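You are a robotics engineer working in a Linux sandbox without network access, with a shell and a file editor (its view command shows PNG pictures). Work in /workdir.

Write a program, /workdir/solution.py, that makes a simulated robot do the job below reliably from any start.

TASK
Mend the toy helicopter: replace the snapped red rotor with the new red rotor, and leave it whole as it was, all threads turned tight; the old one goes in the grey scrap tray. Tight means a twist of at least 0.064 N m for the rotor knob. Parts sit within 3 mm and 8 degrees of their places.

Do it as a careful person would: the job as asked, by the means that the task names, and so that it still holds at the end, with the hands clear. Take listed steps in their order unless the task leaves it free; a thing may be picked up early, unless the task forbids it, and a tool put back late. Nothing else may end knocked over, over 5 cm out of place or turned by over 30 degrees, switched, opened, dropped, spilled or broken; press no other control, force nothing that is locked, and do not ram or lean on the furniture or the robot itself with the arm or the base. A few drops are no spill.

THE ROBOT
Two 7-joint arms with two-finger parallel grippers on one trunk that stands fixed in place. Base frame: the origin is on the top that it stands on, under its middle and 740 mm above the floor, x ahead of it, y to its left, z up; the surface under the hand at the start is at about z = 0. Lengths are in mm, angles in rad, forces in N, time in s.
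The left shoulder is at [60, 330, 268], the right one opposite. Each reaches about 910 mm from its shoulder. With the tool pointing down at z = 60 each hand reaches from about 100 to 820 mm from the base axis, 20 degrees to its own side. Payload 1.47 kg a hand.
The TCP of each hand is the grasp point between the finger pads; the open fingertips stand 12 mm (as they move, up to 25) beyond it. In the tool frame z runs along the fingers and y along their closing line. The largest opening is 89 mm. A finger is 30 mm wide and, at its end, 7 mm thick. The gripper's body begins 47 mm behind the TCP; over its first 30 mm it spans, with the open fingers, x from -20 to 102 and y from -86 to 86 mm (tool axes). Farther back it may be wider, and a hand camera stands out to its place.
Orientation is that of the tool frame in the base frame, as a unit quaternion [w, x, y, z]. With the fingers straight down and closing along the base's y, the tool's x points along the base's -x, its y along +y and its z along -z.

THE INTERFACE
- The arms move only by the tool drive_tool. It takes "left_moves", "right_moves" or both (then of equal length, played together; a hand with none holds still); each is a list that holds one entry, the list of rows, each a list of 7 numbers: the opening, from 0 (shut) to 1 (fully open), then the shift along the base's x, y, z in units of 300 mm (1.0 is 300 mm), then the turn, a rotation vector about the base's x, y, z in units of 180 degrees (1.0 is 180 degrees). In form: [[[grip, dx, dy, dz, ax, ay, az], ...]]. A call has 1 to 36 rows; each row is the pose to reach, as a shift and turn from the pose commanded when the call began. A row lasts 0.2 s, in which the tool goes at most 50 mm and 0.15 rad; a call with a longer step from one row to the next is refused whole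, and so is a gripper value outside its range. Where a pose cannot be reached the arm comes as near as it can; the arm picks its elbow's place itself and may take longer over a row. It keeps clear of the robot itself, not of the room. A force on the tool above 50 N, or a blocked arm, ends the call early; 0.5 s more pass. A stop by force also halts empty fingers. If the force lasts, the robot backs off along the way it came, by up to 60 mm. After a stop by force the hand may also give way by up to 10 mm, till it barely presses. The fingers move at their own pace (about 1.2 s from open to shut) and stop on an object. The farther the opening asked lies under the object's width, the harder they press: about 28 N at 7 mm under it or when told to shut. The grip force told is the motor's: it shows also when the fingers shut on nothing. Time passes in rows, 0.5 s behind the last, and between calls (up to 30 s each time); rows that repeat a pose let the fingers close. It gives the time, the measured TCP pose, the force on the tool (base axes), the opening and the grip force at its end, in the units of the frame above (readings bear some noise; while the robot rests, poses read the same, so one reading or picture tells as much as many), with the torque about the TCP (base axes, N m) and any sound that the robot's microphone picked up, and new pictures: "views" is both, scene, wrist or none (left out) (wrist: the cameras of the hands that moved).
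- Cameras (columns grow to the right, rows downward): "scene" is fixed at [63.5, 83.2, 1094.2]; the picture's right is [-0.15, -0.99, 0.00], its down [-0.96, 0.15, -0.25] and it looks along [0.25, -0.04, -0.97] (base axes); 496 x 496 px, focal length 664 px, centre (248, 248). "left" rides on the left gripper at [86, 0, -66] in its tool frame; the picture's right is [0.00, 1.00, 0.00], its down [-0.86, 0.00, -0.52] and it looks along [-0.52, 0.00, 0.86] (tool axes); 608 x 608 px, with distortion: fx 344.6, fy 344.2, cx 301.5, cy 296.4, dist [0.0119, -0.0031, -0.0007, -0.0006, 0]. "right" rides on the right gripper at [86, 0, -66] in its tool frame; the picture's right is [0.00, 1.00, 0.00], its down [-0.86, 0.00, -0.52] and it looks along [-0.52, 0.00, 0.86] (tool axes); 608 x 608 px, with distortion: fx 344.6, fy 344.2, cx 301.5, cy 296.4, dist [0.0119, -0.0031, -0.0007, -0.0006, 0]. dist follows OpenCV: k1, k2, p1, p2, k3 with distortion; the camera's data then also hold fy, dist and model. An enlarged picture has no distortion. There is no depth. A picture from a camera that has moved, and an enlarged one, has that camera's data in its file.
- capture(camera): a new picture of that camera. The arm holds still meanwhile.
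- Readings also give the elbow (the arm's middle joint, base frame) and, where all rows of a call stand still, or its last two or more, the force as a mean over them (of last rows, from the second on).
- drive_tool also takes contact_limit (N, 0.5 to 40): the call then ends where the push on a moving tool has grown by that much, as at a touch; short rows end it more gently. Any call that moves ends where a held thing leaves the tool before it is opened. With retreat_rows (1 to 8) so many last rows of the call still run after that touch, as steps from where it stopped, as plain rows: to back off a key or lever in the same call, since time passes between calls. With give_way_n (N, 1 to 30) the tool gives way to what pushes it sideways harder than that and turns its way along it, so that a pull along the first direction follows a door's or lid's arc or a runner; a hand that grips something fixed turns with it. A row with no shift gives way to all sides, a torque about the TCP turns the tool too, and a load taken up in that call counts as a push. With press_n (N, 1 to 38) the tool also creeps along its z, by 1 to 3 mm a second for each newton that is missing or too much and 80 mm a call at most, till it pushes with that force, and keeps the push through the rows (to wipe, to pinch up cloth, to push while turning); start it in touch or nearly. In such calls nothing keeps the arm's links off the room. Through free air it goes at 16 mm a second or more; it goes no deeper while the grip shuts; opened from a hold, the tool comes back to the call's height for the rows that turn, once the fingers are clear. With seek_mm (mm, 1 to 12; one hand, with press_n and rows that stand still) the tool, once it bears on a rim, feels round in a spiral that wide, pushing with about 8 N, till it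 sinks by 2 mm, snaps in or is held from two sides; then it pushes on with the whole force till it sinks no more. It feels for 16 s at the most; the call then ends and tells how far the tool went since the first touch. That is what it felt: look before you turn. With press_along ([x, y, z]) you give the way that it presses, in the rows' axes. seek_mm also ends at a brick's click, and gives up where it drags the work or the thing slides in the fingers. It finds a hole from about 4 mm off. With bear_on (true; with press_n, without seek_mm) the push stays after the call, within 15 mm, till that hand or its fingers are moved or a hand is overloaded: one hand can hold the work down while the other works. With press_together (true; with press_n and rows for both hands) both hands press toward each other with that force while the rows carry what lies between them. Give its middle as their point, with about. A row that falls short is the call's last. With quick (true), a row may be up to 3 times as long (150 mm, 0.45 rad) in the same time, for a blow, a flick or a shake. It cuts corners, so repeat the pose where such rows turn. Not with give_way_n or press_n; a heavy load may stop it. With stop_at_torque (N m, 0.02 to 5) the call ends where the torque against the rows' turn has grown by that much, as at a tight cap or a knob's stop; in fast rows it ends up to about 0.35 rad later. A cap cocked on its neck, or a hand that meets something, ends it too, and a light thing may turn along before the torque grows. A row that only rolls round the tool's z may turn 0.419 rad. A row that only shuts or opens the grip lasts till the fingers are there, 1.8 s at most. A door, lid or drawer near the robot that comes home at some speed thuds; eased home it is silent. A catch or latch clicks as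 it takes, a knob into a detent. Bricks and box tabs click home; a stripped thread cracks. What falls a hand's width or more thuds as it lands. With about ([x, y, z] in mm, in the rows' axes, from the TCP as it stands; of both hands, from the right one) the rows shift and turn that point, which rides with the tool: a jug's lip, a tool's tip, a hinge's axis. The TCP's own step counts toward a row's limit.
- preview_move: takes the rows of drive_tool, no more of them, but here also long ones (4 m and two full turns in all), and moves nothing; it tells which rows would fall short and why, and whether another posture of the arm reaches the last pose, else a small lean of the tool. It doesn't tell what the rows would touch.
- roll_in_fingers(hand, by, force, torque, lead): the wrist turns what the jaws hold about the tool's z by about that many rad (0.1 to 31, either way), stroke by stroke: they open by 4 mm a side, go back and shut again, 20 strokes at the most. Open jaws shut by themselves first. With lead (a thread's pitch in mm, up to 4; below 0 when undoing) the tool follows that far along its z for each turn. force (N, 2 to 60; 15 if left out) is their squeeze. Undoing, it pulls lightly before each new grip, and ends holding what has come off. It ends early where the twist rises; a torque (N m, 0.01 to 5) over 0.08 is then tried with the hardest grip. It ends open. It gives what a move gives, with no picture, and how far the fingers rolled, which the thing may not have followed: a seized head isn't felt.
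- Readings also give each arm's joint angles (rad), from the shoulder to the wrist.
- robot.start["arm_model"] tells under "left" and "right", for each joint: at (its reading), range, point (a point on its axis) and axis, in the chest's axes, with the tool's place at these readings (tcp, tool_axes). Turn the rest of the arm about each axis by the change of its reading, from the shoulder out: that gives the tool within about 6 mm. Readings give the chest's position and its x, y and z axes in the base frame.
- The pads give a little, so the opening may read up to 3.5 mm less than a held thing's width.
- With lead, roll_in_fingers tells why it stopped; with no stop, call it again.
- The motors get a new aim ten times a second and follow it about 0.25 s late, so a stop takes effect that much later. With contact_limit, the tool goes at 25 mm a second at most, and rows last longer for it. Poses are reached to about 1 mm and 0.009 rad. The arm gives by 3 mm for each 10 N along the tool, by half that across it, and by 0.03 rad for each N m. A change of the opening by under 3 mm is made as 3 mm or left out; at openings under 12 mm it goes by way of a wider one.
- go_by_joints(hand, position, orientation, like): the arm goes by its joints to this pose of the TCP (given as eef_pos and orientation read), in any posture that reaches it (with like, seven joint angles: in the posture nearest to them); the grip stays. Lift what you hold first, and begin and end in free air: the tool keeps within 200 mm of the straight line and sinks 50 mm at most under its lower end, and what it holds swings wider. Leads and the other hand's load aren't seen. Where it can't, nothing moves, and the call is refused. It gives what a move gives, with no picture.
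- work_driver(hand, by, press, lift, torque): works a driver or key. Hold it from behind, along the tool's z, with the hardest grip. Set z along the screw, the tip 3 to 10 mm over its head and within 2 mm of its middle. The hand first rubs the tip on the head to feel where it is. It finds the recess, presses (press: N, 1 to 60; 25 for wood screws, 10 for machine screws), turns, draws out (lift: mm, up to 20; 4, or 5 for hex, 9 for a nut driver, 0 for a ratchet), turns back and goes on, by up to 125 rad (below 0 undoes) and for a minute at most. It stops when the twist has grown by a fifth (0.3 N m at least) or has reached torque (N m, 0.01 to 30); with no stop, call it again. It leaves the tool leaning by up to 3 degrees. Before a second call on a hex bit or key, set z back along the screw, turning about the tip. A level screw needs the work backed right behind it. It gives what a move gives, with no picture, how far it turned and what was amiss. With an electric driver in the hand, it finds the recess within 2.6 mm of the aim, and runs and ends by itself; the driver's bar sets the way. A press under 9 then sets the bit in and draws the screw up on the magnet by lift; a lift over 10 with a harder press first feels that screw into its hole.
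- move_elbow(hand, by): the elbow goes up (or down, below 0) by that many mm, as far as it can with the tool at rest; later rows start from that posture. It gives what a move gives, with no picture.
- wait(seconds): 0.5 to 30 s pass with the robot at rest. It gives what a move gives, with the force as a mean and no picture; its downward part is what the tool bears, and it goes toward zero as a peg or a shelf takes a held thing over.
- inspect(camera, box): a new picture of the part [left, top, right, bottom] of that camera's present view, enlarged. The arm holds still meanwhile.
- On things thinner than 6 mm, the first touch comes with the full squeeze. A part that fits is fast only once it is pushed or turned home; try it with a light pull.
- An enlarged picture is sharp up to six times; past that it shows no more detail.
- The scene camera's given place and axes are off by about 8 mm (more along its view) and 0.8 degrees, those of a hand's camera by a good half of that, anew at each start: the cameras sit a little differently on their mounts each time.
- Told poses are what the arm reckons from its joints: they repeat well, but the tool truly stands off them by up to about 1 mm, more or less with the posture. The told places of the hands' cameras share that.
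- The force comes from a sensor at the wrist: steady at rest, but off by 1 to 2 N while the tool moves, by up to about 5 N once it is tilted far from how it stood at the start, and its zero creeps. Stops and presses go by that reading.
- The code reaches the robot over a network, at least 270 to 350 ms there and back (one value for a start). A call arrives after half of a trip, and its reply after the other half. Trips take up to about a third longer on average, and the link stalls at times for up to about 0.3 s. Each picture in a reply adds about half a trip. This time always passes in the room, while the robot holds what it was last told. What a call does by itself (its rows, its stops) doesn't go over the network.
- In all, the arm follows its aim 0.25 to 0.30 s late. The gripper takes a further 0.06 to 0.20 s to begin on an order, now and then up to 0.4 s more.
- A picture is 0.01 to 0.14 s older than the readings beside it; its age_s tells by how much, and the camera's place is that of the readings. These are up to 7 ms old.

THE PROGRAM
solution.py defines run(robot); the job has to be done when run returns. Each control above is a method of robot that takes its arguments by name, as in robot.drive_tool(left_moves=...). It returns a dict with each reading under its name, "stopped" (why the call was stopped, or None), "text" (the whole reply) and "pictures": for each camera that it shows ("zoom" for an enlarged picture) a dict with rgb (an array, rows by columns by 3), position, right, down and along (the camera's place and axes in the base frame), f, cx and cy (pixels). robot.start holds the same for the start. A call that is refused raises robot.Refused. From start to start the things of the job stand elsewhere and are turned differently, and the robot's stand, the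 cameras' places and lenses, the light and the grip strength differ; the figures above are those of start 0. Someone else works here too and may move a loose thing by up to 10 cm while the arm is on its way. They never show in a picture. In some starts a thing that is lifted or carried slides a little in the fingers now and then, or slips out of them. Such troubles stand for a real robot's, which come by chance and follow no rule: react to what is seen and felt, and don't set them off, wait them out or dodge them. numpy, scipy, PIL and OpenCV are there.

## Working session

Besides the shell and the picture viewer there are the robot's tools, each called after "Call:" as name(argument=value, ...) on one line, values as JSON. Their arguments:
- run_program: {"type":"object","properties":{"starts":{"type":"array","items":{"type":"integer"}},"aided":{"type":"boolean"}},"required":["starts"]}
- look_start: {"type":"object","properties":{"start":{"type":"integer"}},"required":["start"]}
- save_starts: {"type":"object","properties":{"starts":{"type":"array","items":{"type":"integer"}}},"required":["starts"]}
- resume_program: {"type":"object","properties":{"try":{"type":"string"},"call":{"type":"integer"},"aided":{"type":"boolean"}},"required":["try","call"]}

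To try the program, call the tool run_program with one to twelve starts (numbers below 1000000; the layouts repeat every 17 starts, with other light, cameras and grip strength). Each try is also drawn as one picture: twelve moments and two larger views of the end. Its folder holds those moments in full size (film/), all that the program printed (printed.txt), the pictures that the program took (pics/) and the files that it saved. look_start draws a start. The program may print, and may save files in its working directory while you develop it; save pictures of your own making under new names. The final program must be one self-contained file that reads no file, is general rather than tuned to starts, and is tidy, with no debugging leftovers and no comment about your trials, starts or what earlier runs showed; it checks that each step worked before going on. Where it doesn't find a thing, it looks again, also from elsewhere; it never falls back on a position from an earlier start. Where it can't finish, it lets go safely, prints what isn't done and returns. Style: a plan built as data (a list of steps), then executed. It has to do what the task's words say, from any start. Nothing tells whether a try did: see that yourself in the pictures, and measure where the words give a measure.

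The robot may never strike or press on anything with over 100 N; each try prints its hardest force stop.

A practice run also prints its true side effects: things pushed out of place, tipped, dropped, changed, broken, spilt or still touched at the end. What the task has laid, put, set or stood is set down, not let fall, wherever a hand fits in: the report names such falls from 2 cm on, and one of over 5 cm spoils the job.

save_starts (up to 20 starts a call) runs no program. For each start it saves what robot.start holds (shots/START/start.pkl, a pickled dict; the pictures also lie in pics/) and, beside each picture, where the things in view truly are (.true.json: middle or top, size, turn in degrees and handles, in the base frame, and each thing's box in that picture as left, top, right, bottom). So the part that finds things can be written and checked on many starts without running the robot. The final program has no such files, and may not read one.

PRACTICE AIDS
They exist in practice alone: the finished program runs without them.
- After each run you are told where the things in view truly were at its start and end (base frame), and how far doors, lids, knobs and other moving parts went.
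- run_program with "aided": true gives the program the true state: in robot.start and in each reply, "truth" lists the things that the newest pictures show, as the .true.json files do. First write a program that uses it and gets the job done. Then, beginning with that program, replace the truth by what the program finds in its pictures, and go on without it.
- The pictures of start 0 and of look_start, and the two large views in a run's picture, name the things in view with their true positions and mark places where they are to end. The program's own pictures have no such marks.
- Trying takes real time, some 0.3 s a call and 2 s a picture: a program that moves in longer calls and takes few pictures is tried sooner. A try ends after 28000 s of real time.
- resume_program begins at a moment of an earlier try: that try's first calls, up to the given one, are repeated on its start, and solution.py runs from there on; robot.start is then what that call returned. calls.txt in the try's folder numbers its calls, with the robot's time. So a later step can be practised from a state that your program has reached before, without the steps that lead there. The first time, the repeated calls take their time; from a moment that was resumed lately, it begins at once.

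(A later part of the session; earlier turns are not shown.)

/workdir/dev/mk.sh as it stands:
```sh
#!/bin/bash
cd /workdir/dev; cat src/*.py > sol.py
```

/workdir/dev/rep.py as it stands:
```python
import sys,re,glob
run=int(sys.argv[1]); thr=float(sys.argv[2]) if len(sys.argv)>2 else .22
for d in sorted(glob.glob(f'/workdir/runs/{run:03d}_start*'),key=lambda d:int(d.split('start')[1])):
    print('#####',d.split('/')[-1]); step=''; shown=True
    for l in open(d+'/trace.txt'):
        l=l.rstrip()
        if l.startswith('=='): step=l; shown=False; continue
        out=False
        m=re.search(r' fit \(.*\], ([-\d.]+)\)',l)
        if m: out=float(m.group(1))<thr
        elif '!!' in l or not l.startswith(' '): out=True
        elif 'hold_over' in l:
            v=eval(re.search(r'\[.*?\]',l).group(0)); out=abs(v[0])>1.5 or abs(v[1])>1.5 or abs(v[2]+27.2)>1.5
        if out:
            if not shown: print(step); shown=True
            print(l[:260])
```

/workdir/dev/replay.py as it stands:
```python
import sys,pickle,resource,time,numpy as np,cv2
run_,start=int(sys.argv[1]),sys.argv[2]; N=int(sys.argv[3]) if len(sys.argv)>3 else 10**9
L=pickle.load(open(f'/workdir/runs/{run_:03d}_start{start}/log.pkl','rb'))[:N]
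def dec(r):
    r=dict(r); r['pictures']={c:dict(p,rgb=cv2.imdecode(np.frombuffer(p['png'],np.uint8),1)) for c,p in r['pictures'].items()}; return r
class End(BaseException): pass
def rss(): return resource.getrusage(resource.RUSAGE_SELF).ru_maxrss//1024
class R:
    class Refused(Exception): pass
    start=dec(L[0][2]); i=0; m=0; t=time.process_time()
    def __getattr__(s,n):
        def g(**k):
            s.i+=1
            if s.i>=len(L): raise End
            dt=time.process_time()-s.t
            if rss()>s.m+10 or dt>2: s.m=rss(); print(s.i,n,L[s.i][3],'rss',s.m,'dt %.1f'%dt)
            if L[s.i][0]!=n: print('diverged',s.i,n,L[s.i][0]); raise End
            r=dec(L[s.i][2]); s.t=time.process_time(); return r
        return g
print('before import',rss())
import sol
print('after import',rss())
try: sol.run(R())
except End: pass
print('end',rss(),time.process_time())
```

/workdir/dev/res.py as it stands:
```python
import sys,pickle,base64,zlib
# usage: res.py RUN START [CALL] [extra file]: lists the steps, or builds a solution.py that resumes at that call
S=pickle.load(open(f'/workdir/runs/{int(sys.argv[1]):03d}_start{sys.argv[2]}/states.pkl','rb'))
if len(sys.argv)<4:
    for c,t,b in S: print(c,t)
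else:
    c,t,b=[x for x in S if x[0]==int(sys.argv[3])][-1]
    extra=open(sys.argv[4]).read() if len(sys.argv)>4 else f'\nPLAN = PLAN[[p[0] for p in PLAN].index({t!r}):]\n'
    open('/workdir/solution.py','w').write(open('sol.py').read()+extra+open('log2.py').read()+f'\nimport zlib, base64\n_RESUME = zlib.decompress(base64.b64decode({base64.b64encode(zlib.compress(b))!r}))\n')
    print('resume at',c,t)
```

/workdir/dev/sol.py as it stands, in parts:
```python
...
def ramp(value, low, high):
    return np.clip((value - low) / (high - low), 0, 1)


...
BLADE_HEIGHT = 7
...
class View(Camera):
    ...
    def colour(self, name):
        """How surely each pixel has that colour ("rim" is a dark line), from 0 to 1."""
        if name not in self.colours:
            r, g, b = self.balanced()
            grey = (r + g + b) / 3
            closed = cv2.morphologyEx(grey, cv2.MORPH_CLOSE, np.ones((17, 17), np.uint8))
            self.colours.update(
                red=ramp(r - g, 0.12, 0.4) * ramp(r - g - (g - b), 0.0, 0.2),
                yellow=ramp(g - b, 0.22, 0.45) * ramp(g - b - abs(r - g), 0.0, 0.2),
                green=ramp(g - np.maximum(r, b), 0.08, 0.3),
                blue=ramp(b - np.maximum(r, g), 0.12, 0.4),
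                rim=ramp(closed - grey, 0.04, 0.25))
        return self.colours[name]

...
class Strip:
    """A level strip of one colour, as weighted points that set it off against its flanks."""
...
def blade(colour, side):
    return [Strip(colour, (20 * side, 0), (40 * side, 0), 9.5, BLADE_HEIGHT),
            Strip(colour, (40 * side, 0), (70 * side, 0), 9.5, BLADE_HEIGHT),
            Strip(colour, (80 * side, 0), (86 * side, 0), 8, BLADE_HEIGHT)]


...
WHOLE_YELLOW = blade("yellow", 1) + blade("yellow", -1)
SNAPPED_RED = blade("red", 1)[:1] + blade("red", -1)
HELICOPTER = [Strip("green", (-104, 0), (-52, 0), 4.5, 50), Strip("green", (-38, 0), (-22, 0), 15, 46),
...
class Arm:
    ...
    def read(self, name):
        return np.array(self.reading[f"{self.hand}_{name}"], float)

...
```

View /tmp/a.png

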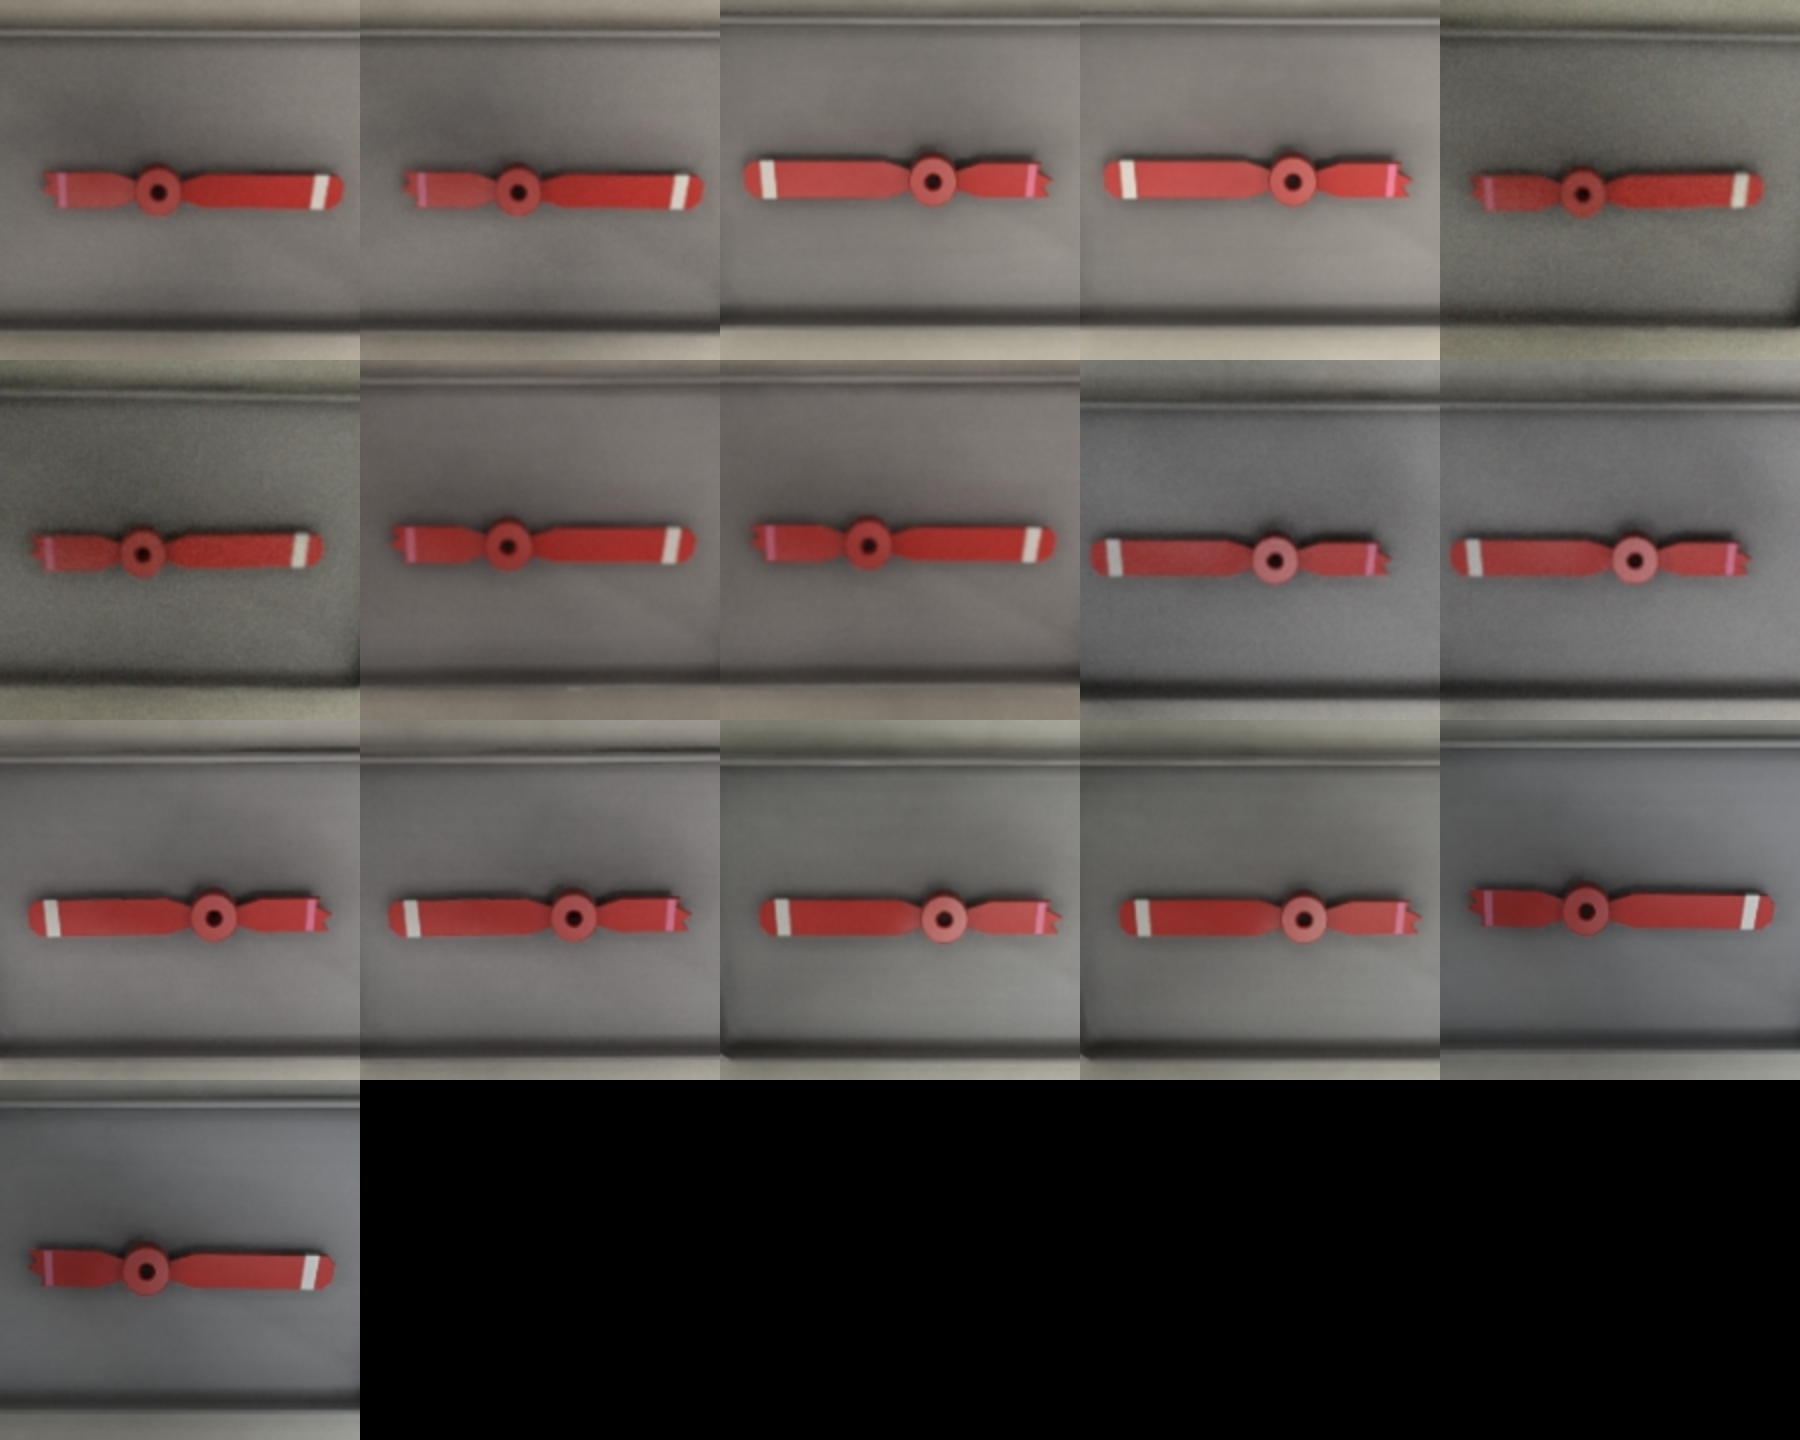

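```bash
cd /workdir/dev; python3 - <<'E'
p='src/20_vision.py'; s=open(p).read()
s=s.replace('''            self.colours.update(
                red=ramp(r - g, 0.12, 0.4) * ramp(r - g - (g - b), 0.0, 0.2),
''','''            red = ramp(r - g, 0.12, 0.4) * ramp(r - g - (g - b), 0.0, 0.2)
            self.colours.update(
                red=red, not_red=1 - red,
''').replace('''                blue=ramp(b - np.maximum(r, g), 0.12, 0.4),
''','')
open(p,'w').write(s)
p='src/30_shapes.py'; s=open(p).read()
s=s.replace('''SNAPPED_RED = blade("red", 1)[:1] + blade("red", -1)''','''SNAPPED_RED = blade("red", 1)[:1] + blade("red", -1) + [Strip("not_red", (-75.5, -4), (-75.5, 4), 4, BLADE_HEIGHT)]''')
open(p,'w').write(s)
E
grep -n '"blue"' src/*; ./mk.sh; python3 replay.py 21 21 | tail -5; cat sol.py log2.py > ../solution.py
```

```text
19 drive_tool find the helicopter, the new rotor and the scrap tray:play<move<travel<rest<use<survey rss 224 dt 1.9
lay the knob aside: the right hand falls short of [130. -60. 175.]
get clear: the right hand falls short of [150. -90. 175.]
diverged 164 drive_tool wait
end 224 18.336335461
```

Call:
run_program(starts=[14,13,15,18,19,20,22,23,24], aided=true)

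```text
start 14: the program ran to its end; ended at 699 s after 345 calls; force stops 0; side effects: none; picture: runs/022_start14/film.png
truly, at the start (base frame, mm): toy helicopter middle [266.0, 147.0, 61.0], turned -166.0 degrees; new red rotor middle [320.0, -52.0, 11.0], turned -91.0 degrees; rotor spacer middle [230.0, 138.0, 88.0], turned -166.0 degrees; yellow rotor middle [230.0, 138.0, 103.0], turned -58.0 degrees; rotor knob middle [230.0, 138.0, 119.0], turned -166.0 degrees; snapped red rotor middle [243.0, 147.0, 73.0], turned -146.0 degrees; heli tray left top [325.0, 452.0, 4.0], turned -97.0 degrees; helicopter leaflet middle [514.0, -101.0, 133.0], turned -93.0 degrees; grey scrap tray middle [325.0, 452.0, 10.0], turned -97.0 degrees; cream spares tray middle [320.0, -52.0, 7.0], turned -91.0 degrees; teal painting t-shirt middle [513.0, 271.0, 37.0], its own corners (two of the hem, then the upper outer ends) [[433.0, 272.0, 2.0], [507.0, 282.0, 1.0], [562.0, 177.0, 1.0], [459.0, 354.0, 1.0]], the middle of its top edge [597.0, 257.0, 5.0], 19% lying open
truly, at the end (base frame, mm): toy helicopter middle [245.0, 162.0, 61.0], turned -145.0 degrees; new red rotor middle [215.0, 141.0, 73.0], turned 56.0 degrees; rotor spacer middle [350.0, -203.0, 8.0], turned 46.0 degrees; yellow rotor middle [160.0, -81.0, 7.0], turned -105.0 degrees; rotor knob middle [280.0, -230.0, 8.0], turned -67.0 degrees; snapped red rotor middle [327.0, 437.0, 11.0], turned 82.0 degrees; heli tray left top [325.0, 452.0, 4.0], turned -97.0 degrees; helicopter leaflet middle [514.0, -101.0, 133.0], turned -93.0 degrees; grey scrap tray middle [325.0, 452.0, 10.0], turned -97.0 degrees; teal painting t-shirt middle [513.0, 271.0, 37.0], its own corners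 (two of the hem, then the upper outer ends) [[433.0, 272.0, 2.0], [507.0, 282.0, 1.0], [562.0, 177.0, 1.0], [459.0, 354.0, 1.0]], the middle of its top edge [597.0, 257.0, 5.0], 19% lying open; cream spares tray middle [319.0, -58.0, 7.0], turned -91.0 degrees
mount the spacer: stopped in row 1 (right hand): the force on the tool changed by as much as was asked; the commanded pose now lies on the row's line, as far along as the tool got
mount the spacer: stopped in row 1 (right hand): the force on the tool changed by as much as was asked; the commanded pose now lies on the row's line, as far along as the tool got
mount the spacer: stopped in row 1 (right hand): the force on the tool changed by as much as was asked; the commanded pose now lies on the row's line, as far along as the tool got
mount the spacer: stopped in row 1 (right hand): the force on the tool changed by as much as was asked; the commanded pose now lies on the row's line, as far along as the tool got
Not done: mount the spacer; mount the yellow rotor; start the knob on its thread; screw the knob down; tighten the knob; stand the helicopter as it stood; turn both rotors true; move the hand clear.

start 13: the program ran to its end; ended at 997 s after 519 calls; force stops 0; side effects: none; picture: runs/022_start13/film.png
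truly, at the start (base frame, mm): toy helicopter middle [330.0, 130.0, 61.0], turned -69.0 degrees; new red rotor middle [306.0, -100.0, 11.0], turned -91.0 degrees; rotor spacer middle [344.0, 95.0, 88.0], turned -69.0 degrees; yellow rotor middle [344.0, 95.0, 103.0], turned 39.0 degrees; rotor knob middle [344.0, 95.0, 119.0], turned -69.0 degrees; snapped red rotor middle [334.0, 107.0, 73.0], turned -49.0 degrees; heli tray left top [321.0, 425.0, 4.0], turned -99.0 degrees; helicopter leaflet middle [536.0, -139.0, 133.0], turned -88.0 degrees; cream spares tray middle [306.0, -100.0, 7.0], turned -91.0 degrees; teal painting t-shirt middle [513.0, 220.0, 37.0], its own corners (two of the hem, then the upper outer ends) [[433.0, 221.0, 2.0], [507.0, 232.0, 1.0], [562.0, 127.0, 1.0], [459.0, 303.0, 1.0]], the middle of its top edge [598.0, 207.0, 5.0], 19% lying open; grey scrap tray middle [321.0, 425.0, 10.0], turned -99.0 degrees
truly, at the end (base frame, mm): toy helicopter middle [333.0, 126.0, 61.0], turned -69.0 degrees; new red rotor middle [346.0, 91.0, 73.0], turned 132.0 degrees; rotor spacer middle [346.0, 92.0, 88.0], turned -81.0 degrees; yellow rotor middle [347.0, 91.0, 103.0], turned 40.0 degrees; rotor knob middle [347.0, 92.0, 119.0], turned 141.0 degrees; snapped red rotor middle [322.0, 411.0, 11.0], turned 81.0 degrees; heli tray left top [321.0, 425.0, 4.0], turned -99.0 degrees; helicopter leaflet middle [536.0, -139.0, 133.0], turned -88.0 degrees; grey scrap tray middle [321.0, 425.0, 10.0], turned -99.0 degrees; cream spares tray middle [306.0, -100.0, 7.0], turned -91.0 degrees; teal painting t-shirt middle [513.0, 220.0, 37.0], its own corners (two of the hem, then the upper outer ends) [[433.0, 221.0, 2.0], [507.0, 232.0, 1.0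], [562.0, 127.0, 1.0], [459.0, 303.0, 1.0]], the middle of its top edge [598.0, 207.0, 5.0], 19% lying open
The helicopter is mended.

start 15: the program ran to its end; ended at 978 s after 504 calls; force stops 0; side effects: none; picture: runs/022_start15/film.png
truly, at the start (base frame, mm): toy helicopter middle [167.0, 114.0, 61.0], turned -64.0 degrees; new red rotor middle [287.0, -114.0, 11.0], turned -84.0 degrees; yellow rotor middle [183.0, 81.0, 103.0], turned 44.0 degrees; rotor knob middle [183.0, 81.0, 119.0], turned -64.0 degrees; snapped red rotor middle [172.0, 91.0, 73.0], turned -44.0 degrees; helicopter leaflet middle [519.0, -70.0, 133.0], turned -88.0 degrees; teal painting t-shirt middle [463.0, 271.0, 37.0], its own corners (two of the hem, then the upper outer ends) [[383.0, 272.0, 2.0], [457.0, 282.0, 1.0], [512.0, 177.0, 1.0], [409.0, 354.0, 1.0]], the middle of its top edge [547.0, 257.0, 5.0], 19% lying open; grey scrap tray middle [243.0, 477.0, 10.0], turned -64.0 degrees; cream spares tray middle [287.0, -114.0, 7.0], turned -84.0 degrees
truly, at the end (base frame, mm): toy helicopter middle [167.0, 114.0, 61.0], turned -64.0 degrees; new red rotor middle [183.0, 81.0, 73.0], turned -42.0 degrees; rotor spacer middle [183.0, 81.0, 88.0], turned -65.0 degrees; yellow rotor middle [183.0, 81.0, 103.0], turned -136.0 degrees; rotor knob middle [183.0, 81.0, 119.0], turned 159.0 degrees; snapped red rotor middle [253.0, 466.0, 11.0], turned 116.0 degrees; heli tray left top [243.0, 477.0, 4.0], turned -64.0 degrees; teal painting t-shirt middle [463.0, 271.0, 37.0], its own corners (two of the hem, then the upper outer ends) [[383.0, 272.0, 2.0], [457.0, 282.0, 1.0], [512.0, 177.0, 1.0], [409.0, 354.0, 1.0]], the middle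 of its top edge [547.0, 257.0, 5.0], 19% lying open; helicopter leaflet middle [519.0, -70.0, 133.0], turned -88.0 degrees; cream spares tray middle [287.0, -114.0, 7.0], turned -84.0 degrees; grey scrap tray middle [243.0, 477.0, 10.0], turned -64.0 degrees
The helicopter is mended.

start 18: the program ran to its end; ended at 961 s after 513 calls; force stops 0; side effects: none; picture: runs/022_start18/film.png
truly, at the start (base frame, mm): toy helicopter middle [223.0, 113.0, 61.0], turned -104.0 degrees; new red rotor middle [294.0, -145.0, 11.0], turned -99.0 degrees; rotor spacer middle [214.0, 77.0, 88.0], turned -104.0 degrees; yellow rotor middle [214.0, 77.0, 103.0], turned 3.0 degrees; rotor knob middle [214.0, 77.0, 119.0], turned -104.0 degrees; snapped red rotor middle [212.0, 92.0, 73.0], turned -84.0 degrees; heli tray left top [276.0, 414.0, 4.0], turned -105.0 degrees; helicopter leaflet middle [534.0, -175.0, 133.0], turned -86.0 degrees; teal painting t-shirt middle [513.0, 220.0, 37.0], its own corners (two of the hem, then the upper outer ends) [[433.0, 221.0, 2.0], [507.0, 232.0, 1.0], [562.0, 127.0, 1.0], [459.0, 303.0, 1.0]], the middle of its top edge [598.0, 207.0, 5.0], 19% lying open; cream spares tray middle [294.0, -145.0, 7.0], turned -99.0 degrees; grey scrap tray middle [276.0, 414.0, 10.0], turned -105.0 degrees
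truly, at the end (base frame, mm): toy helicopter middle [223.0, 114.0, 61.0], turned -104.0 degrees; new red rotor middle [214.0, 79.0, 73.0], turned -83.0 degrees; rotor spacer middle [214.0, 78.0, 88.0], turned -104.0 degrees; yellow rotor middle [214.0, 78.0, 103.0], turned -175.0 degrees; rotor knob middle [214.0, 79.0, 119.0], turned 120.0 degrees; snapped red rotor middle [274.0, 399.0, 11.0], turned 75.0 degrees; heli tray left top [276.0, 414.0, 4.0], turned -105.0 degrees; helicopter leaflet middle [534.0, -175.0, 133.0], turned -86.0 degrees; cream spares tray middle [294.0, -145.0, 7.0], turned -99.0 degrees; grey scrap tray middle [276.0, 414.0, 10.0], turned -105.0 degrees; teal painting t-shirt middle [513.0, 220.0, 37.0], its own corners (two of the hem, then the upper outer ends) [[433.0, 221.0, 2.0], [507.0, 232.0, 1.0], [562.0, 127.0, 1.0], [459.0, 303.0, 1.0]], the middle of its top edge [598.0, 207.0, 5.0], 19% lying open
The helicopter is mended.

start 19: the program ran to its end; ended at 914 s after 488 calls; force stops 0; side effects: none; picture: runs/022_start19/film.png
truly, at the start (base frame, mm): toy helicopter middle [229.0, 83.0, 61.0], turned -143.0 degrees; new red rotor middle [334.0, -196.0, 11.0], turned -92.0 degrees; rotor spacer middle [199.0, 61.0, 88.0], turned -143.0 degrees; yellow rotor middle [199.0, 61.0, 103.0], turned -35.0 degrees; rotor knob middle [199.0, 61.0, 119.0], turned -143.0 degrees; snapped red rotor middle [208.0, 74.0, 73.0], turned -123.0 degrees; heli tray left top [374.0, 358.0, 4.0], turned -86.0 degrees; grey scrap tray middle [374.0, 358.0, 10.0], turned -86.0 degrees; teal painting t-shirt middle [563.0, 170.0, 37.0], its own corners (two of the hem, then the upper outer ends) [[483.0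, 171.0, 2.0], [557.0, 182.0, 1.0], [612.0, 77.0, 1.0], [509.0, 253.0, 1.0]], the middle of its top edge [647.0, 157.0, 5.0], 19% lying open; cream spares tray middle [334.0, -196.0, 7.0], turned -92.0 degrees; helicopter leaflet middle [562.0, -238.0, 133.0], turned -102.0 degrees
truly, at the end (base frame, mm): toy helicopter middle [213.0, 87.0, 61.0], turned -138.0 degrees; new red rotor middle [186.0, 62.0, 73.0], turned -117.0 degrees; rotor spacer middle [186.0, 63.0, 88.0], turned 43.0 degrees; yellow rotor middle [185.0, 62.0, 103.0], turned -30.0 degrees; rotor knob middle [185.0, 63.0, 119.0], turned 79.0 degrees; snapped red rotor middle [379.0, 343.0, 11.0], turned 93.0 degrees; heli tray left top [374.0, 358.0, 4.0], turned -86.0 degrees; helicopter leaflet middle [562.0, -238.0, 133.0], turned -102.0 degrees; cream spares tray middle [334.0, -196.0, 7.0], turned -92.0 degrees; grey scrap tray middle [374.0, 358.0, 10.0], turned -86.0 degrees; teal painting t-shirt middle [563.0, 170.0, 37.0], its own corners (two of the hem, then the upper outer ends) [[483.0, 171.0, 2.0], [557.0, 182.0, 1.0], [612.0, 77.0, 1.0], [509.0, 253.0, 1.0]], the middle of its top edge [647.0, 157.0, 5.0], 19% lying open
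The helicopter is mended.

start 20: the program ran to its end; ended at 874 s after 481 calls; force stops 0; side effects: none; picture: runs/022_start20/film.png
truly, at the start (base frame, mm): toy helicopter middle [229.0, 94.0, 61.0], turned -97.0 degrees; new red rotor middle [309.0, -196.0, 11.0], turned -88.0 degrees; rotor spacer middle [225.0, 58.0, 88.0], turned -97.0 degrees; yellow rotor middle [225.0, 58.0, 103.0], turned 11.0 degrees; rotor knob middle [225.0, 58.0, 119.0], turned -97.0 degrees; snapped red rotor middle [221.0, 73.0, 73.0], turned -77.0 degrees; heli tray left top [277.0, 375.0, 4.0], turned -56.0 degrees; teal painting t-shirt middle [513.0, 220.0, 37.0], its own corners (two of the hem, then the upper outer ends) [[433.0, 221.0, 2.0], [507.0, 232.0, 1.0], [562.0, 127.0, 1.0], [459.0, 303.0, 1.0]], the middle of its top edge [598.0, 207.0, 5.0], 19% lying open; grey scrap tray middle [277.0, 375.0, 10.0], turned -56.0 degrees; helicopter leaflet middle [552.0, -196.0, 133.0], turned -99.0 degrees; cream spares tray middle [309.0, -196.0, 7.0], turned -88.0 degrees
truly, at the end (base frame, mm): toy helicopter middle [229.0, 81.0, 61.0], turned -101.0 degrees; new red rotor middle [222.0, 46.0, 73.0], turned -78.0 degrees; rotor spacer middle [222.0, 46.0, 88.0], turned -103.0 degrees; yellow rotor middle [222.0, 45.0, 103.0], turned -172.0 degrees; rotor knob middle [222.0, 45.0, 119.0], turned 116.0 degrees; snapped red rotor middle [270.0, 390.0, 11.0], turned -55.0 degrees; heli tray left top [277.0, 375.0, 4.0], turned -56.0 degrees; helicopter leaflet middle [552.0, -196.0, 133.0], turned -99.0 degrees; cream spares tray middle [309.0, -196.0, 7.0], turned -88.0 degrees; teal painting t-shirt middle [513.0, 220.0, 37.0],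 its own corners (two of the hem, then the upper outer ends) [[433.0, 221.0, 2.0], [507.0, 232.0, 1.0], [562.0, 127.0, 1.0], [459.0, 303.0, 1.0]], the middle of its top edge [598.0, 207.0, 5.0], 19% lying open; grey scrap tray middle [277.0, 375.0, 10.0], turned -56.0 degrees
The helicopter is mended.

start 22: the program ran to its end; ended at 929 s after 505 calls; force stops 0; side effects: none; picture: runs/022_start22/film.png
truly, at the start (base frame, mm): toy helicopter middle [195.0, 117.0, 61.0], turned -41.0 degrees; new red rotor middle [355.0, -230.0, 11.0], turned -74.0 degrees; yellow rotor middle [223.0, 93.0, 103.0], turned 67.0 degrees; rotor knob middle [223.0, 93.0, 119.0], turned -41.0 degrees; snapped red rotor middle [208.0, 98.0, 73.0], turned -21.0 degrees; heli tray left top [315.0, 368.0, 4.0], turned -80.0 degrees; helicopter leaflet middle [575.0, -166.0, 133.0], turned -89.0 degrees; grey scrap tray middle [315.0, 368.0, 10.0], turned -80.0 degrees; cream spares tray middle [355.0, -230.0, 7.0], turned -74.0 degrees; teal painting t-shirt middle [563.0, 170.0, 37.0], its own corners (two of the hem, then the upper outer ends) [[483.0, 171.0, 2.0], [557.0, 182.0, 1.0], [612.0, 77.0, 1.0], [509.0, 253.0, 1.0]], the middle of its top edge [647.0, 157.0, 5.0], 19% lying open
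truly, at the end (base frame, mm): toy helicopter middle [197.0, 119.0, 61.0], turned -41.0 degrees; new red rotor middle [224.0, 95.0, 73.0], turned 161.0 degrees; rotor spacer middle [224.0, 95.0, 88.0], turned -41.0 degrees; yellow rotor middle [225.0, 95.0, 103.0], turned 68.0 degrees; rotor knob middle [225.0, 95.0, 119.0], turned -176.0 degrees; snapped red rotor middle [315.0, 384.0, 11.0], turned -80.0 degrees; heli tray left top [315.0, 368.0, 4.0], turned -80.0 degrees; cream spares tray middle [355.0, -230.0, 7.0], turned -74.0 degrees; helicopter leaflet middle [575.0, -166.0, 133.0], turned -89.0 degrees; grey scrap tray middle [315.0, 368.0, 10.0], turned -80.0 degrees
The helicopter is mended.

start 23: the program ran to its end; ended at 922 s after 510 calls; force stops 0; side effects: none; picture: runs/022_start23/film.png
truly, at the start (base frame, mm): toy helicopter middle [262.0, 129.0, 61.0], turned -94.0 degrees; new red rotor middle [248.0, -143.0, 11.0], turned -90.0 degrees; yellow rotor middle [259.0, 93.0, 103.0], turned 14.0 degrees; rotor knob middle [259.0, 93.0, 119.0], turned -94.0 degrees; snapped red rotor middle [255.0, 107.0, 73.0], turned -74.0 degrees; heli tray left top [269.0, 405.0, 4.0], turned -101.0 degrees; helicopter leaflet middle [496.0, -155.0, 133.0], turned -87.0 degrees; teal painting t-shirt middle [463.0, 270.0, 37.0], its own corners (two of the hem, then the upper outer ends) [[383.0, 271.0, 2.0], [457.0, 282.0, 1.0], [512.0, 177.0, 1.0], [409.0, 353.0, 1.0]], the middle of its top edge [548.0, 257.0, 5.0], 19% lying open; grey scrap tray middle [269.0, 405.0, 10.0], turned -101.0 degrees; cream spares tray middle [248.0, -143.0, 7.0], turned -90.0 degrees
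truly, at the end (base frame, mm): toy helicopter middle [262.0, 133.0, 61.0], turned -94.0 degrees; new red rotor middle [259.0, 96.0, 73.0], turned -73.0 degrees; rotor spacer middle [259.0, 96.0, 88.0], turned -96.0 degrees; yellow rotor middle [259.0, 96.0, 103.0], turned 14.0 degrees; rotor knob middle [259.0, 96.0, 119.0], turned 95.0 degrees; snapped red rotor middle [269.0, 389.0, 11.0], turned 78.0 degrees; heli tray left top [269.0, 405.0, 4.0], turned -101.0 degrees; helicopter leaflet middle [496.0, -155.0, 133.0], turned -87.0 degrees; teal painting t-shirt middle [463.0, 270.0, 37.0], its own corners (two of the hem, then the upper outer ends) [[383.0, 271.0, 2.0], [457.0, 282.0, 1.0], [512.0, 177.0, 1.0], [409.0, 353.0, 1.0]], the middle of its top edge [548.0, 257.0, 5.0], 19% lying open; cream spares tray middle [248.0, -143.0, 7.0], turned -90.0 degrees; grey scrap tray middle [269.0, 405.0, 10.0], turned -101.0 degrees
The helicopter is mended.

start 24: the program ran to its end; ended at 845 s after 472 calls; force stops 0; side effects: none; picture: runs/022_start24/film.png
truly, at the start (base frame, mm): toy helicopter middle [204.0, -175.0, 61.0], turned -107.0 degrees; new red rotor middle [236.0, -415.0, 11.0], turned -112.0 degrees; rotor spacer middle [194.0, -210.0, 88.0], turned -107.0 degrees; yellow rotor middle [194.0, -210.0, 103.0], turned 1.0 degrees; rotor knob middle [194.0, -210.0, 119.0], turned -107.0 degrees; snapped red rotor middle [193.0, -195.0, 73.0], turned -87.0 degrees; heli tray left top [199.0, 146.0, 4.0], turned -78.0 degrees; helicopter leaflet middle [503.0, -425.0, 133.0], turned -90.0 degrees; cream spares tray middle [236.0, -415.0, 7.0], turned -112.0 degrees; teal painting t-shirt middle [463.0, -30.0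, 37.0], its own corners (two of the hem, then the upper outer ends) [[383.0, -29.0, 2.0], [457.0, -18.0, 1.0], [512.0, -123.0, 1.0], [409.0, 53.0, 1.0]], the middle of its top edge [547.0, -43.0, 5.0], 19% lying open; grey scrap tray middle [199.0, 146.0, 10.0], turned -78.0 degrees
truly, at the end (base frame, mm): toy helicopter middle [200.0, -149.0, 61.0], turned -101.0 degrees; new red rotor middle [192.0, -185.0, 73.0], turned 101.0 degrees; rotor spacer middle [192.0, -186.0, 88.0], turned -102.0 degrees; yellow rotor middle [192.0, -186.0, 103.0], turned 8.0 degrees; rotor knob middle [192.0, -186.0, 119.0], turned 86.0 degrees; snapped red rotor middle [199.0, 162.0, 11.0], turned -79.0 degrees; heli tray left top [199.0, 146.0, 4.0], turned -78.0 degrees; helicopter leaflet middle [503.0, -425.0, 133.0], turned -90.0 degrees; cream spares tray middle [236.0, -415.0, 7.0], turned -112.0 degrees; teal painting t-shirt middle [463.0, -30.0, 37.0], its own corners (two of the hem, then the upper outer ends) [[383.0, -29.0, 2.0], [457.0, -18.0, 1.0], [512.0, -123.0, 1.0], [409.0, 53.0, 1.0]], the middle of its top edge [547.0, -43.0, 5.0], 19% lying open
The helicopter is mended.
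```

```bash
cd /workdir/dev; python3 rep.py 22 0.2 | cut -c1-220; grep -E '^==|truth' ../runs/022_start24/trace.txt | cut -c1-200
```

```text
##### 022_start13
== mount the new rotor call 273 t 549.3
      283 fit ([359.9, 88.7, 58.0], 0.19) guess [357.6, 88.3, 58.0]
== mount the spacer call 301 t 609.8
      313 hold_over_mast [-0.3, -1.1, -25.6] helicopter [342, 119, 61] y-60 t0; new [361, 87, 73] y141 t0; spacer [361, 87, 131] y-60 t0; yellow [151, -72, 7] y60 t0; knob [350, -282, 8] y58 t0; snapped [322, 411, 11] y8
== mount the yellow rotor call 326 t 658.7
      339 hold_over_mast [0.4, -0.2, -23.2] helicopter [343, 119, 61] y-60 t0; new [361, 87, 73] y141 t0; spacer [361, 86, 88] y-60 t0; yellow [361, 86, 131] y48 t0; knob [350, -282, 8] y58 t0; snapped [322, 411, 11] y81
== move the hand clear call 518 t 990.5
The helicopter is mended.
##### 022_start14
== mount the spacer call 305 t 604.5
      307 fit ([319.8, -261.6, 7.4], 0.02) guess [330.0, -270.0, 0.0]
   !! call 316 stopped in row 1 (right hand): the force on the tool changed by as much as was asked; the commanded pose now lies on the row's line, as far along as the tool got
mount the spacer: stopped in row 1 (right hand): the force on the tool changed by as much as was asked; the commanded pose now lies on the row's line, as far along as the tool got
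== mount the spacer call 320 t 645.4
   !! call 324 stopped in row 1 (right hand): the force on the tool changed by as much as was asked; the commanded pose now lies on the row's line, as far along as the tool got
mount the spacer: stopped in row 1 (right hand): the force on the tool changed by as much as was asked; the commanded pose now lies on the row's line, as far along as the tool got
== mount the spacer call 328 t 661.1
   !! call 332 stopped in row 1 (right hand): the force on the tool changed by as much as was asked; the commanded pose now lies on the row's line, as far along as the tool got
mount the spacer: stopped in row 1 (right hand): the force on the tool changed by as much as was asked; the commanded pose now lies on the row's line, as far along as the tool got
== mount the spacer call 336 t 676.7
   !! call 340 stopped in row 1 (right hand): the force on the tool changed by as much as was asked; the commanded pose now lies on the row's line, as far along as the tool got
mount the spacer: stopped in row 1 (right hand): the force on the tool changed by as much as was asked; the commanded pose now lies on the row's line, as far along as the tool got
Not done: mount the spacer; mount the yellow rotor; start the knob on its thread; screw the knob down; tighten the knob; stand the helicopter as it stood; turn both rotors true; move the hand clear.
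##### 022_start15
== move the hand clear call 503 t 971.1
The helicopter is mended.
##### 022_start18
== mount the new rotor call 272 t 531.6
      284 hold_over_mast [0.1, -0.9, -25.3] helicopter [216, 116, 61] y-101 t0; new [208, 80, 132] y-81 t0; spacer [301, -329, 8] y-18 t0; yellow [371, 151, 7] y-60 t0; knob [161, -100, 8] y-90 t0; snapped [274, 399, 11]
== mount the spacer call 302 t 588.4
      314 hold_over_mast [-1.8, -0.1, -28.6] helicopter [216, 116, 61] y-101 t0; new [208, 80, 73] y-81 t0; spacer [209, 80, 134] y-102 t0; yellow [371, 151, 7] y-60 t0; knob [161, -100, 8] y-90 t0; snapped [274, 399, 11
== mount the yellow rotor call 330 t 640.8
      343 hold_over_mast [-3.1, 0.1, -28.5] helicopter [215, 116, 61] y-101 t0; new [208, 80, 73] y-81 t0; spacer [208, 79, 88] y-102 t0; yellow [210, 80, 133] y-173 t0; knob [161, -100, 8] y-90 t0; snapped [274, 399, 11
== start the knob on its thread call 358 t 689.5
      361 fit ([160.7, -108.5, 1.1], 0.02) guess [160.0, -100.0, 0.0]
== move the hand clear call 512 t 954.3
The helicopter is mended.
##### 022_start19
== move the hand clear call 487 t 908.5
The helicopter is mended.
##### 022_start20
== move the hand clear call 480 t 867.5
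The helicopter is mended.
##### 022_start22
== mount the spacer call 303 t 585.6
      315 hold_over_mast [-1.3, -1.8, -27.2] helicopter [188, 109, 61] y-34 t0; new [219, 89, 73] y168 t0; yellow [400, 121, 7] y106 t0; knob [320, -20, 8] y-57 t0; snapped [315, 384, 11] y-80 t0; spacer [219, 89, 133] y
== mount the yellow rotor call 329 t 637.3
      342 hold_over_mast [-0.7, -0.7, -24.9] helicopter [188, 110, 61] y-34 t0; new [219, 89, 73] y168 t0; yellow [220, 90, 132] y74 t0; knob [320, -20, 8] y-57 t0; snapped [315, 384, 11] y-80 t0; spacer [219, 89, 88] y-
== move the hand clear call 504 t 923.2
The helicopter is mended.
##### 022_start23
== move the hand clear call 509 t 915.2
The helicopter is mended.
##### 022_start24
== move the hand clear call 471 t 840.0
The helicopter is mended.
== find the helicopter, the new rotor and the scrap tray call 1 t 0
   truth: helicopter [204, -175, 61] y-107 t0; new [236, -415, 11] y-112 t0; spacer [194, -210, 88] y-107 t0; yellow [194, -210, 103] y1 t0; knob [194, -210, 119] y-107 t0; snapped [193, -195, 73] y-8
== calibrate the camera call 17 t 34.8
   truth: helicopter [204, -175, 61] y-107 t0; new [236, -415, 11] y-112 t0; spacer [194, -210, 88] y-107 t0; yellow [194, -210, 103] y1 t0; knob [194, -210, 119] y-107 t0; snapped [193, -195, 73] y-8
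== note how the rotors stand call 33 t 67.4
   truth: helicopter [204, -175, 61] y-107 t0; new [236, -415, 11] y-112 t0; spacer [194, -210, 88] y-107 t0; yellow [194, -210, 103] y1 t0; knob [194, -210, 119] y-107 t0; snapped [193, -195, 73] y-8
== loosen the knob call 37 t 72.4
   truth: helicopter [204, -174, 61] y-106 t0; new [236, -415, 11] y-112 t0; spacer [194, -210, 88] y-106 t0; yellow [194, -210, 103] y2 t0; knob [194, -209, 119] y-61 t0; snapped [193, -194, 73] y-86
== unscrew the knob call 48 t 93.6
   truth: helicopter [174, -160, 61] y-72 t0; new [236, -415, 11] y-112 t0; spacer [186, -195, 88] y-75 t0; yellow [186, -195, 103] y32 t0; knob [185, -196, 156] y114 t0; snapped [177, -182, 73] y-54 
== lay the knob aside call 158 t 281.3
   truth: helicopter [174, -160, 61] y-72 t0; new [236, -415, 11] y-112 t0; spacer [186, -195, 88] y-75 t0; yellow [186, -195, 103] y32 t0; knob [280, -18, 8] y28 t0; snapped [177, -182, 73] y-54 t0;
== lay the yellow rotor aside call 172 t 308.6
   truth: helicopter [175, -160, 61] y-72 t0; new [236, -415, 11] y-112 t0; spacer [187, -194, 88] y-75 t0; yellow [360, 149, 7] y76 t0; knob [280, -18, 8] y28 t0; snapped [177, -182, 73] y-54 t0;
== lay the spacer aside call 199 t 358.0
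   truth: helicopter [175, -159, 61] y-72 t0; new [236, -415, 11] y-112 t0; spacer [230, -50, 8] y-49 t0; yellow [360, 149, 7] y76 t0; knob [280, -18, 8] y28 t0; snapped [177, -182, 73] y-54 t2;
== change to the hand that reaches the scrap tray call 223 t 402.8
   truth: helicopter [175, -159, 61] y-72 t0; new [236, -415, 11] y-112 t0; spacer [230, -50, 8] y-49 t0; yellow [360, 149, 7] y76 t0; knob [280, -18, 8] y28 t0; snapped [177, -182, 73] y-54 t2;
== calibrate that hand's camera call 223 t 402.8
   truth: helicopter [175, -159, 61] y-72 t0; new [236, -415, 11] y-112 t0; spacer [230, -50, 8] y-49 t0; yellow [360, 149, 7] y76 t0; knob [280, -18, 8] y28 t0; snapped [177, -182, 73] y-54 t2;
== put the snapped rotor in the scrap tray call 223 t 402.8
   truth: helicopter [175, -159, 61] y-72 t0; new [236, -415, 11] y-112 t0; spacer [230, -50, 8] y-49 t0; yellow [360, 149, 7] y76 t0; knob [280, -18, 8] y28 t0; snapped [199, 162, 11] y-79 t0;
== change to the right hand call 254 t 467.4
   truth: helicopter [175, -159, 61] y-72 t0; new [236, -415, 11] y-112 t0; spacer [230, -50, 8] y-49 t0; yellow [360, 149, 7] y76 t0; knob [280, -18, 8] y28 t0; snapped [199, 162, 11] y-79 t0;
== mount the new rotor call 254 t 467.4
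   truth: helicopter [175, -159, 61] y-72 t0; new [187, -193, 73] y129 t0; spacer [230, -50, 8] y-49 t0; yellow [360, 149, 7] y76 t0; knob [280, -18, 8] y28 t0; snapped [199, 162, 11] y-79 t0;
== turn the new rotor true call 280 t 523.6
   truth: helicopter [175, -159, 61] y-72 t0; new [187, -193, 73] y129 t0; spacer [230, -50, 8] y-49 t0; yellow [360, 149, 7] y76 t0; knob [280, -18, 8] y28 t0; snapped [199, 162, 11] y-79 t0;
== mount the spacer call 284 t 528.8
   truth: helicopter [176, -158, 61] y-71 t0; new [188, -192, 73] y129 t0; spacer [188, -193, 88] y-74 t0; yellow [360, 149, 7] y76 t0; knob [280, -18, 8] y28 t0; snapped [199, 162, 11] y-79 t0;
== mount the yellow rotor call 310 t 575.4
   truth: helicopter [177, -157, 61] y-72 t0; new [188, -192, 73] y129 t0; spacer [188, -192, 88] y-74 t0; yellow [188, -192, 103] y36 t0; knob [280, -18, 8] y28 t0; snapped [199, 162, 11] y-79 t0;
== start the knob on its thread call 337 t 621.3
   truth: helicopter [178, -155, 61] y-75 t0; new [188, -190, 73] y125 t0; spacer [188, -191, 88] y-77 t0; yellow [188, -190, 103] y32 t0; knob [188, -190, 124] y-145 t0; snapped [199, 162, 11] y-79 t
== screw the knob down call 363 t 669.0
   truth: helicopter [200, -150, 61] y-101 t0; new [193, -186, 73] y102 t0; spacer [193, -187, 88] y-101 t0; yellow [193, -187, 103] y8 t0; knob [193, -187, 119] y94 t0; snapped [199, 162, 11] y-79 t0
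== tighten the knob call 450 t 815.0
   truth: helicopter [200, -149, 61] y-101 t0; new [192, -185, 73] y101 t0; spacer [192, -186, 88] y-102 t0; yellow [192, -186, 103] y8 t0; knob [192, -186, 119] y86 t0; snapped [199, 162, 11] y-79 t0
== stand the helicopter as it stood call 461 t 830.4
   truth: helicopter [200, -149, 61] y-101 t0; new [192, -185, 73] y101 t0; spacer [192, -186, 88] y-102 t0; yellow [192, -186, 103] y8 t0; knob [192, -186, 119] y86 t0; snapped [199, 162, 11] y-79 t0
== turn both rotors true call 468 t 837.6
   truth: helicopter [200, -149, 61] y-101 t0; new [192, -185, 73] y101 t0; spacer [192, -186, 88] y-102 t0; yellow [192, -186, 103] y8 t0; knob [192, -186, 119] y86 t0; snapped [199, 162, 11] y-79 t0
== move the hand clear call 471 t 840.0
   truth: helicopter [200, -149, 61] y-101 t0; new [192, -185, 73] y101 t0; spacer [192, -186, 88] y-102 t0; yellow [192, -186, 103] y8 t0; knob [192, -186, 119] y86 t0; snapped [199, 162, 11] y-79 t0
```

View /workdir/runs/022_start14/film.png

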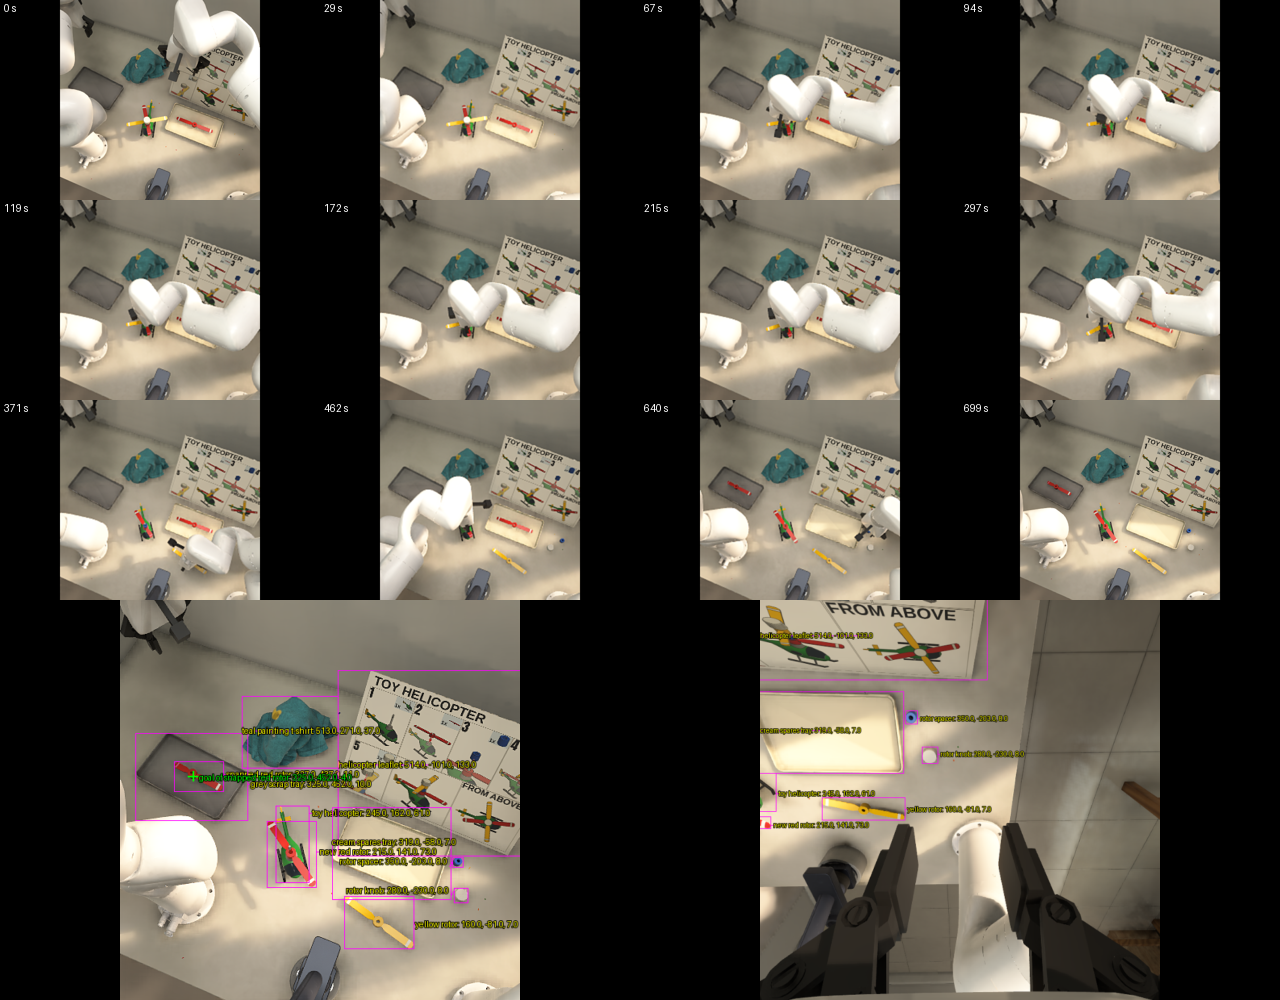

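```bash
cd /workdir/dev; sed -n '/mount the spacer call 305/,/call 328/p' ../runs/022_start14/trace.txt | cut -c1-230; python3 res.py 22 14 | tail -6; grep -n 'creep\|\.spares\|overview' src/70_job.py
```

```text
== mount the spacer call 305 t 604.5
      307 fit ([319.8, -261.6, 7.4], 0.02) guess [330.0, -270.0, 0.0]
      310 fit ([349.2, -202.5, 1.5], 0.51) guess [350.0, -202.0, 2.0]
      313 fit ([350.3, -202.8, -0.2], 0.48) guess [349.2, -202.5, 1.5]
   !! call 316 stopped in row 1 (right hand): the force on the tool changed by as much as was asked; the commanded pose now lies on the row's line, as far along as the tool got
   truth: helicopter [245, 162, 61] y-145 t0; new [215, 141, 73] y56 t0; spacer [350, -203, 8] y46 t0; yellow [160, -81, 7] y-105 t0; knob [280, -230, 8] y-67 t0; snapped [327, 437, 11] y82 t0;
mount the spacer: stopped in row 1 (right hand): the force on the tool changed by as much as was asked; the commanded pose now lies on the row's line, as far along as the tool got
== mount the spacer call 320 t 645.4
      321 fit ([350.2, -203.0, -0.4], 0.48) guess [350.2, -202.8, 0.0]
   !! call 324 stopped in row 1 (right hand): the force on the tool changed by as much as was asked; the commanded pose now lies on the row's line, as far along as the tool got
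   truth: helicopter [245, 162, 61] y-145 t0; new [215, 141, 73] y56 t0; spacer [350, -203, 8] y46 t0; yellow [160, -81, 7] y-105 t0; knob [280, -230, 8] y-67 t0; snapped [327, 437, 11] y82 t0;
mount the spacer: stopped in row 1 (right hand): the force on the tool changed by as much as was asked; the commanded pose now lies on the row's line, as far along as the tool got
== mount the spacer call 328 t 661.1
274 mount the new rotor
300 turn the new rotor true
304 mount the spacer
319 mount the spacer
327 mount the spacer
335 mount the spacer
57:        self.creep = np.zeros(3)    # how far the work on the knob has shifted the helicopter
59:        self.spares, self.overview = None, None
247:        room = Room(View(self.overview, self.arms["right"].mount))
256:            over_tray = np.any([np.linalg.norm(above - tray, axis=-1) < 150 for tray in (self.tray, self.spares)], 0)
366:        self.creep += at_height(place, 0) - self.mast
404:        self.overview = next(self.views())[0].data
407:        self.spares = self.parts["new"].place
570:            if abs(error) < deg(10) and np.linalg.norm(self.creep) < 20:
575:            arm.move(arm.place - self.creep, arm.yaw + error, pace=4, swing=0.08)
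578:            self.set_mast(self.mast - self.creep)
579:            self.nose, self.creep = self.nose + error, np.zeros(3)
```

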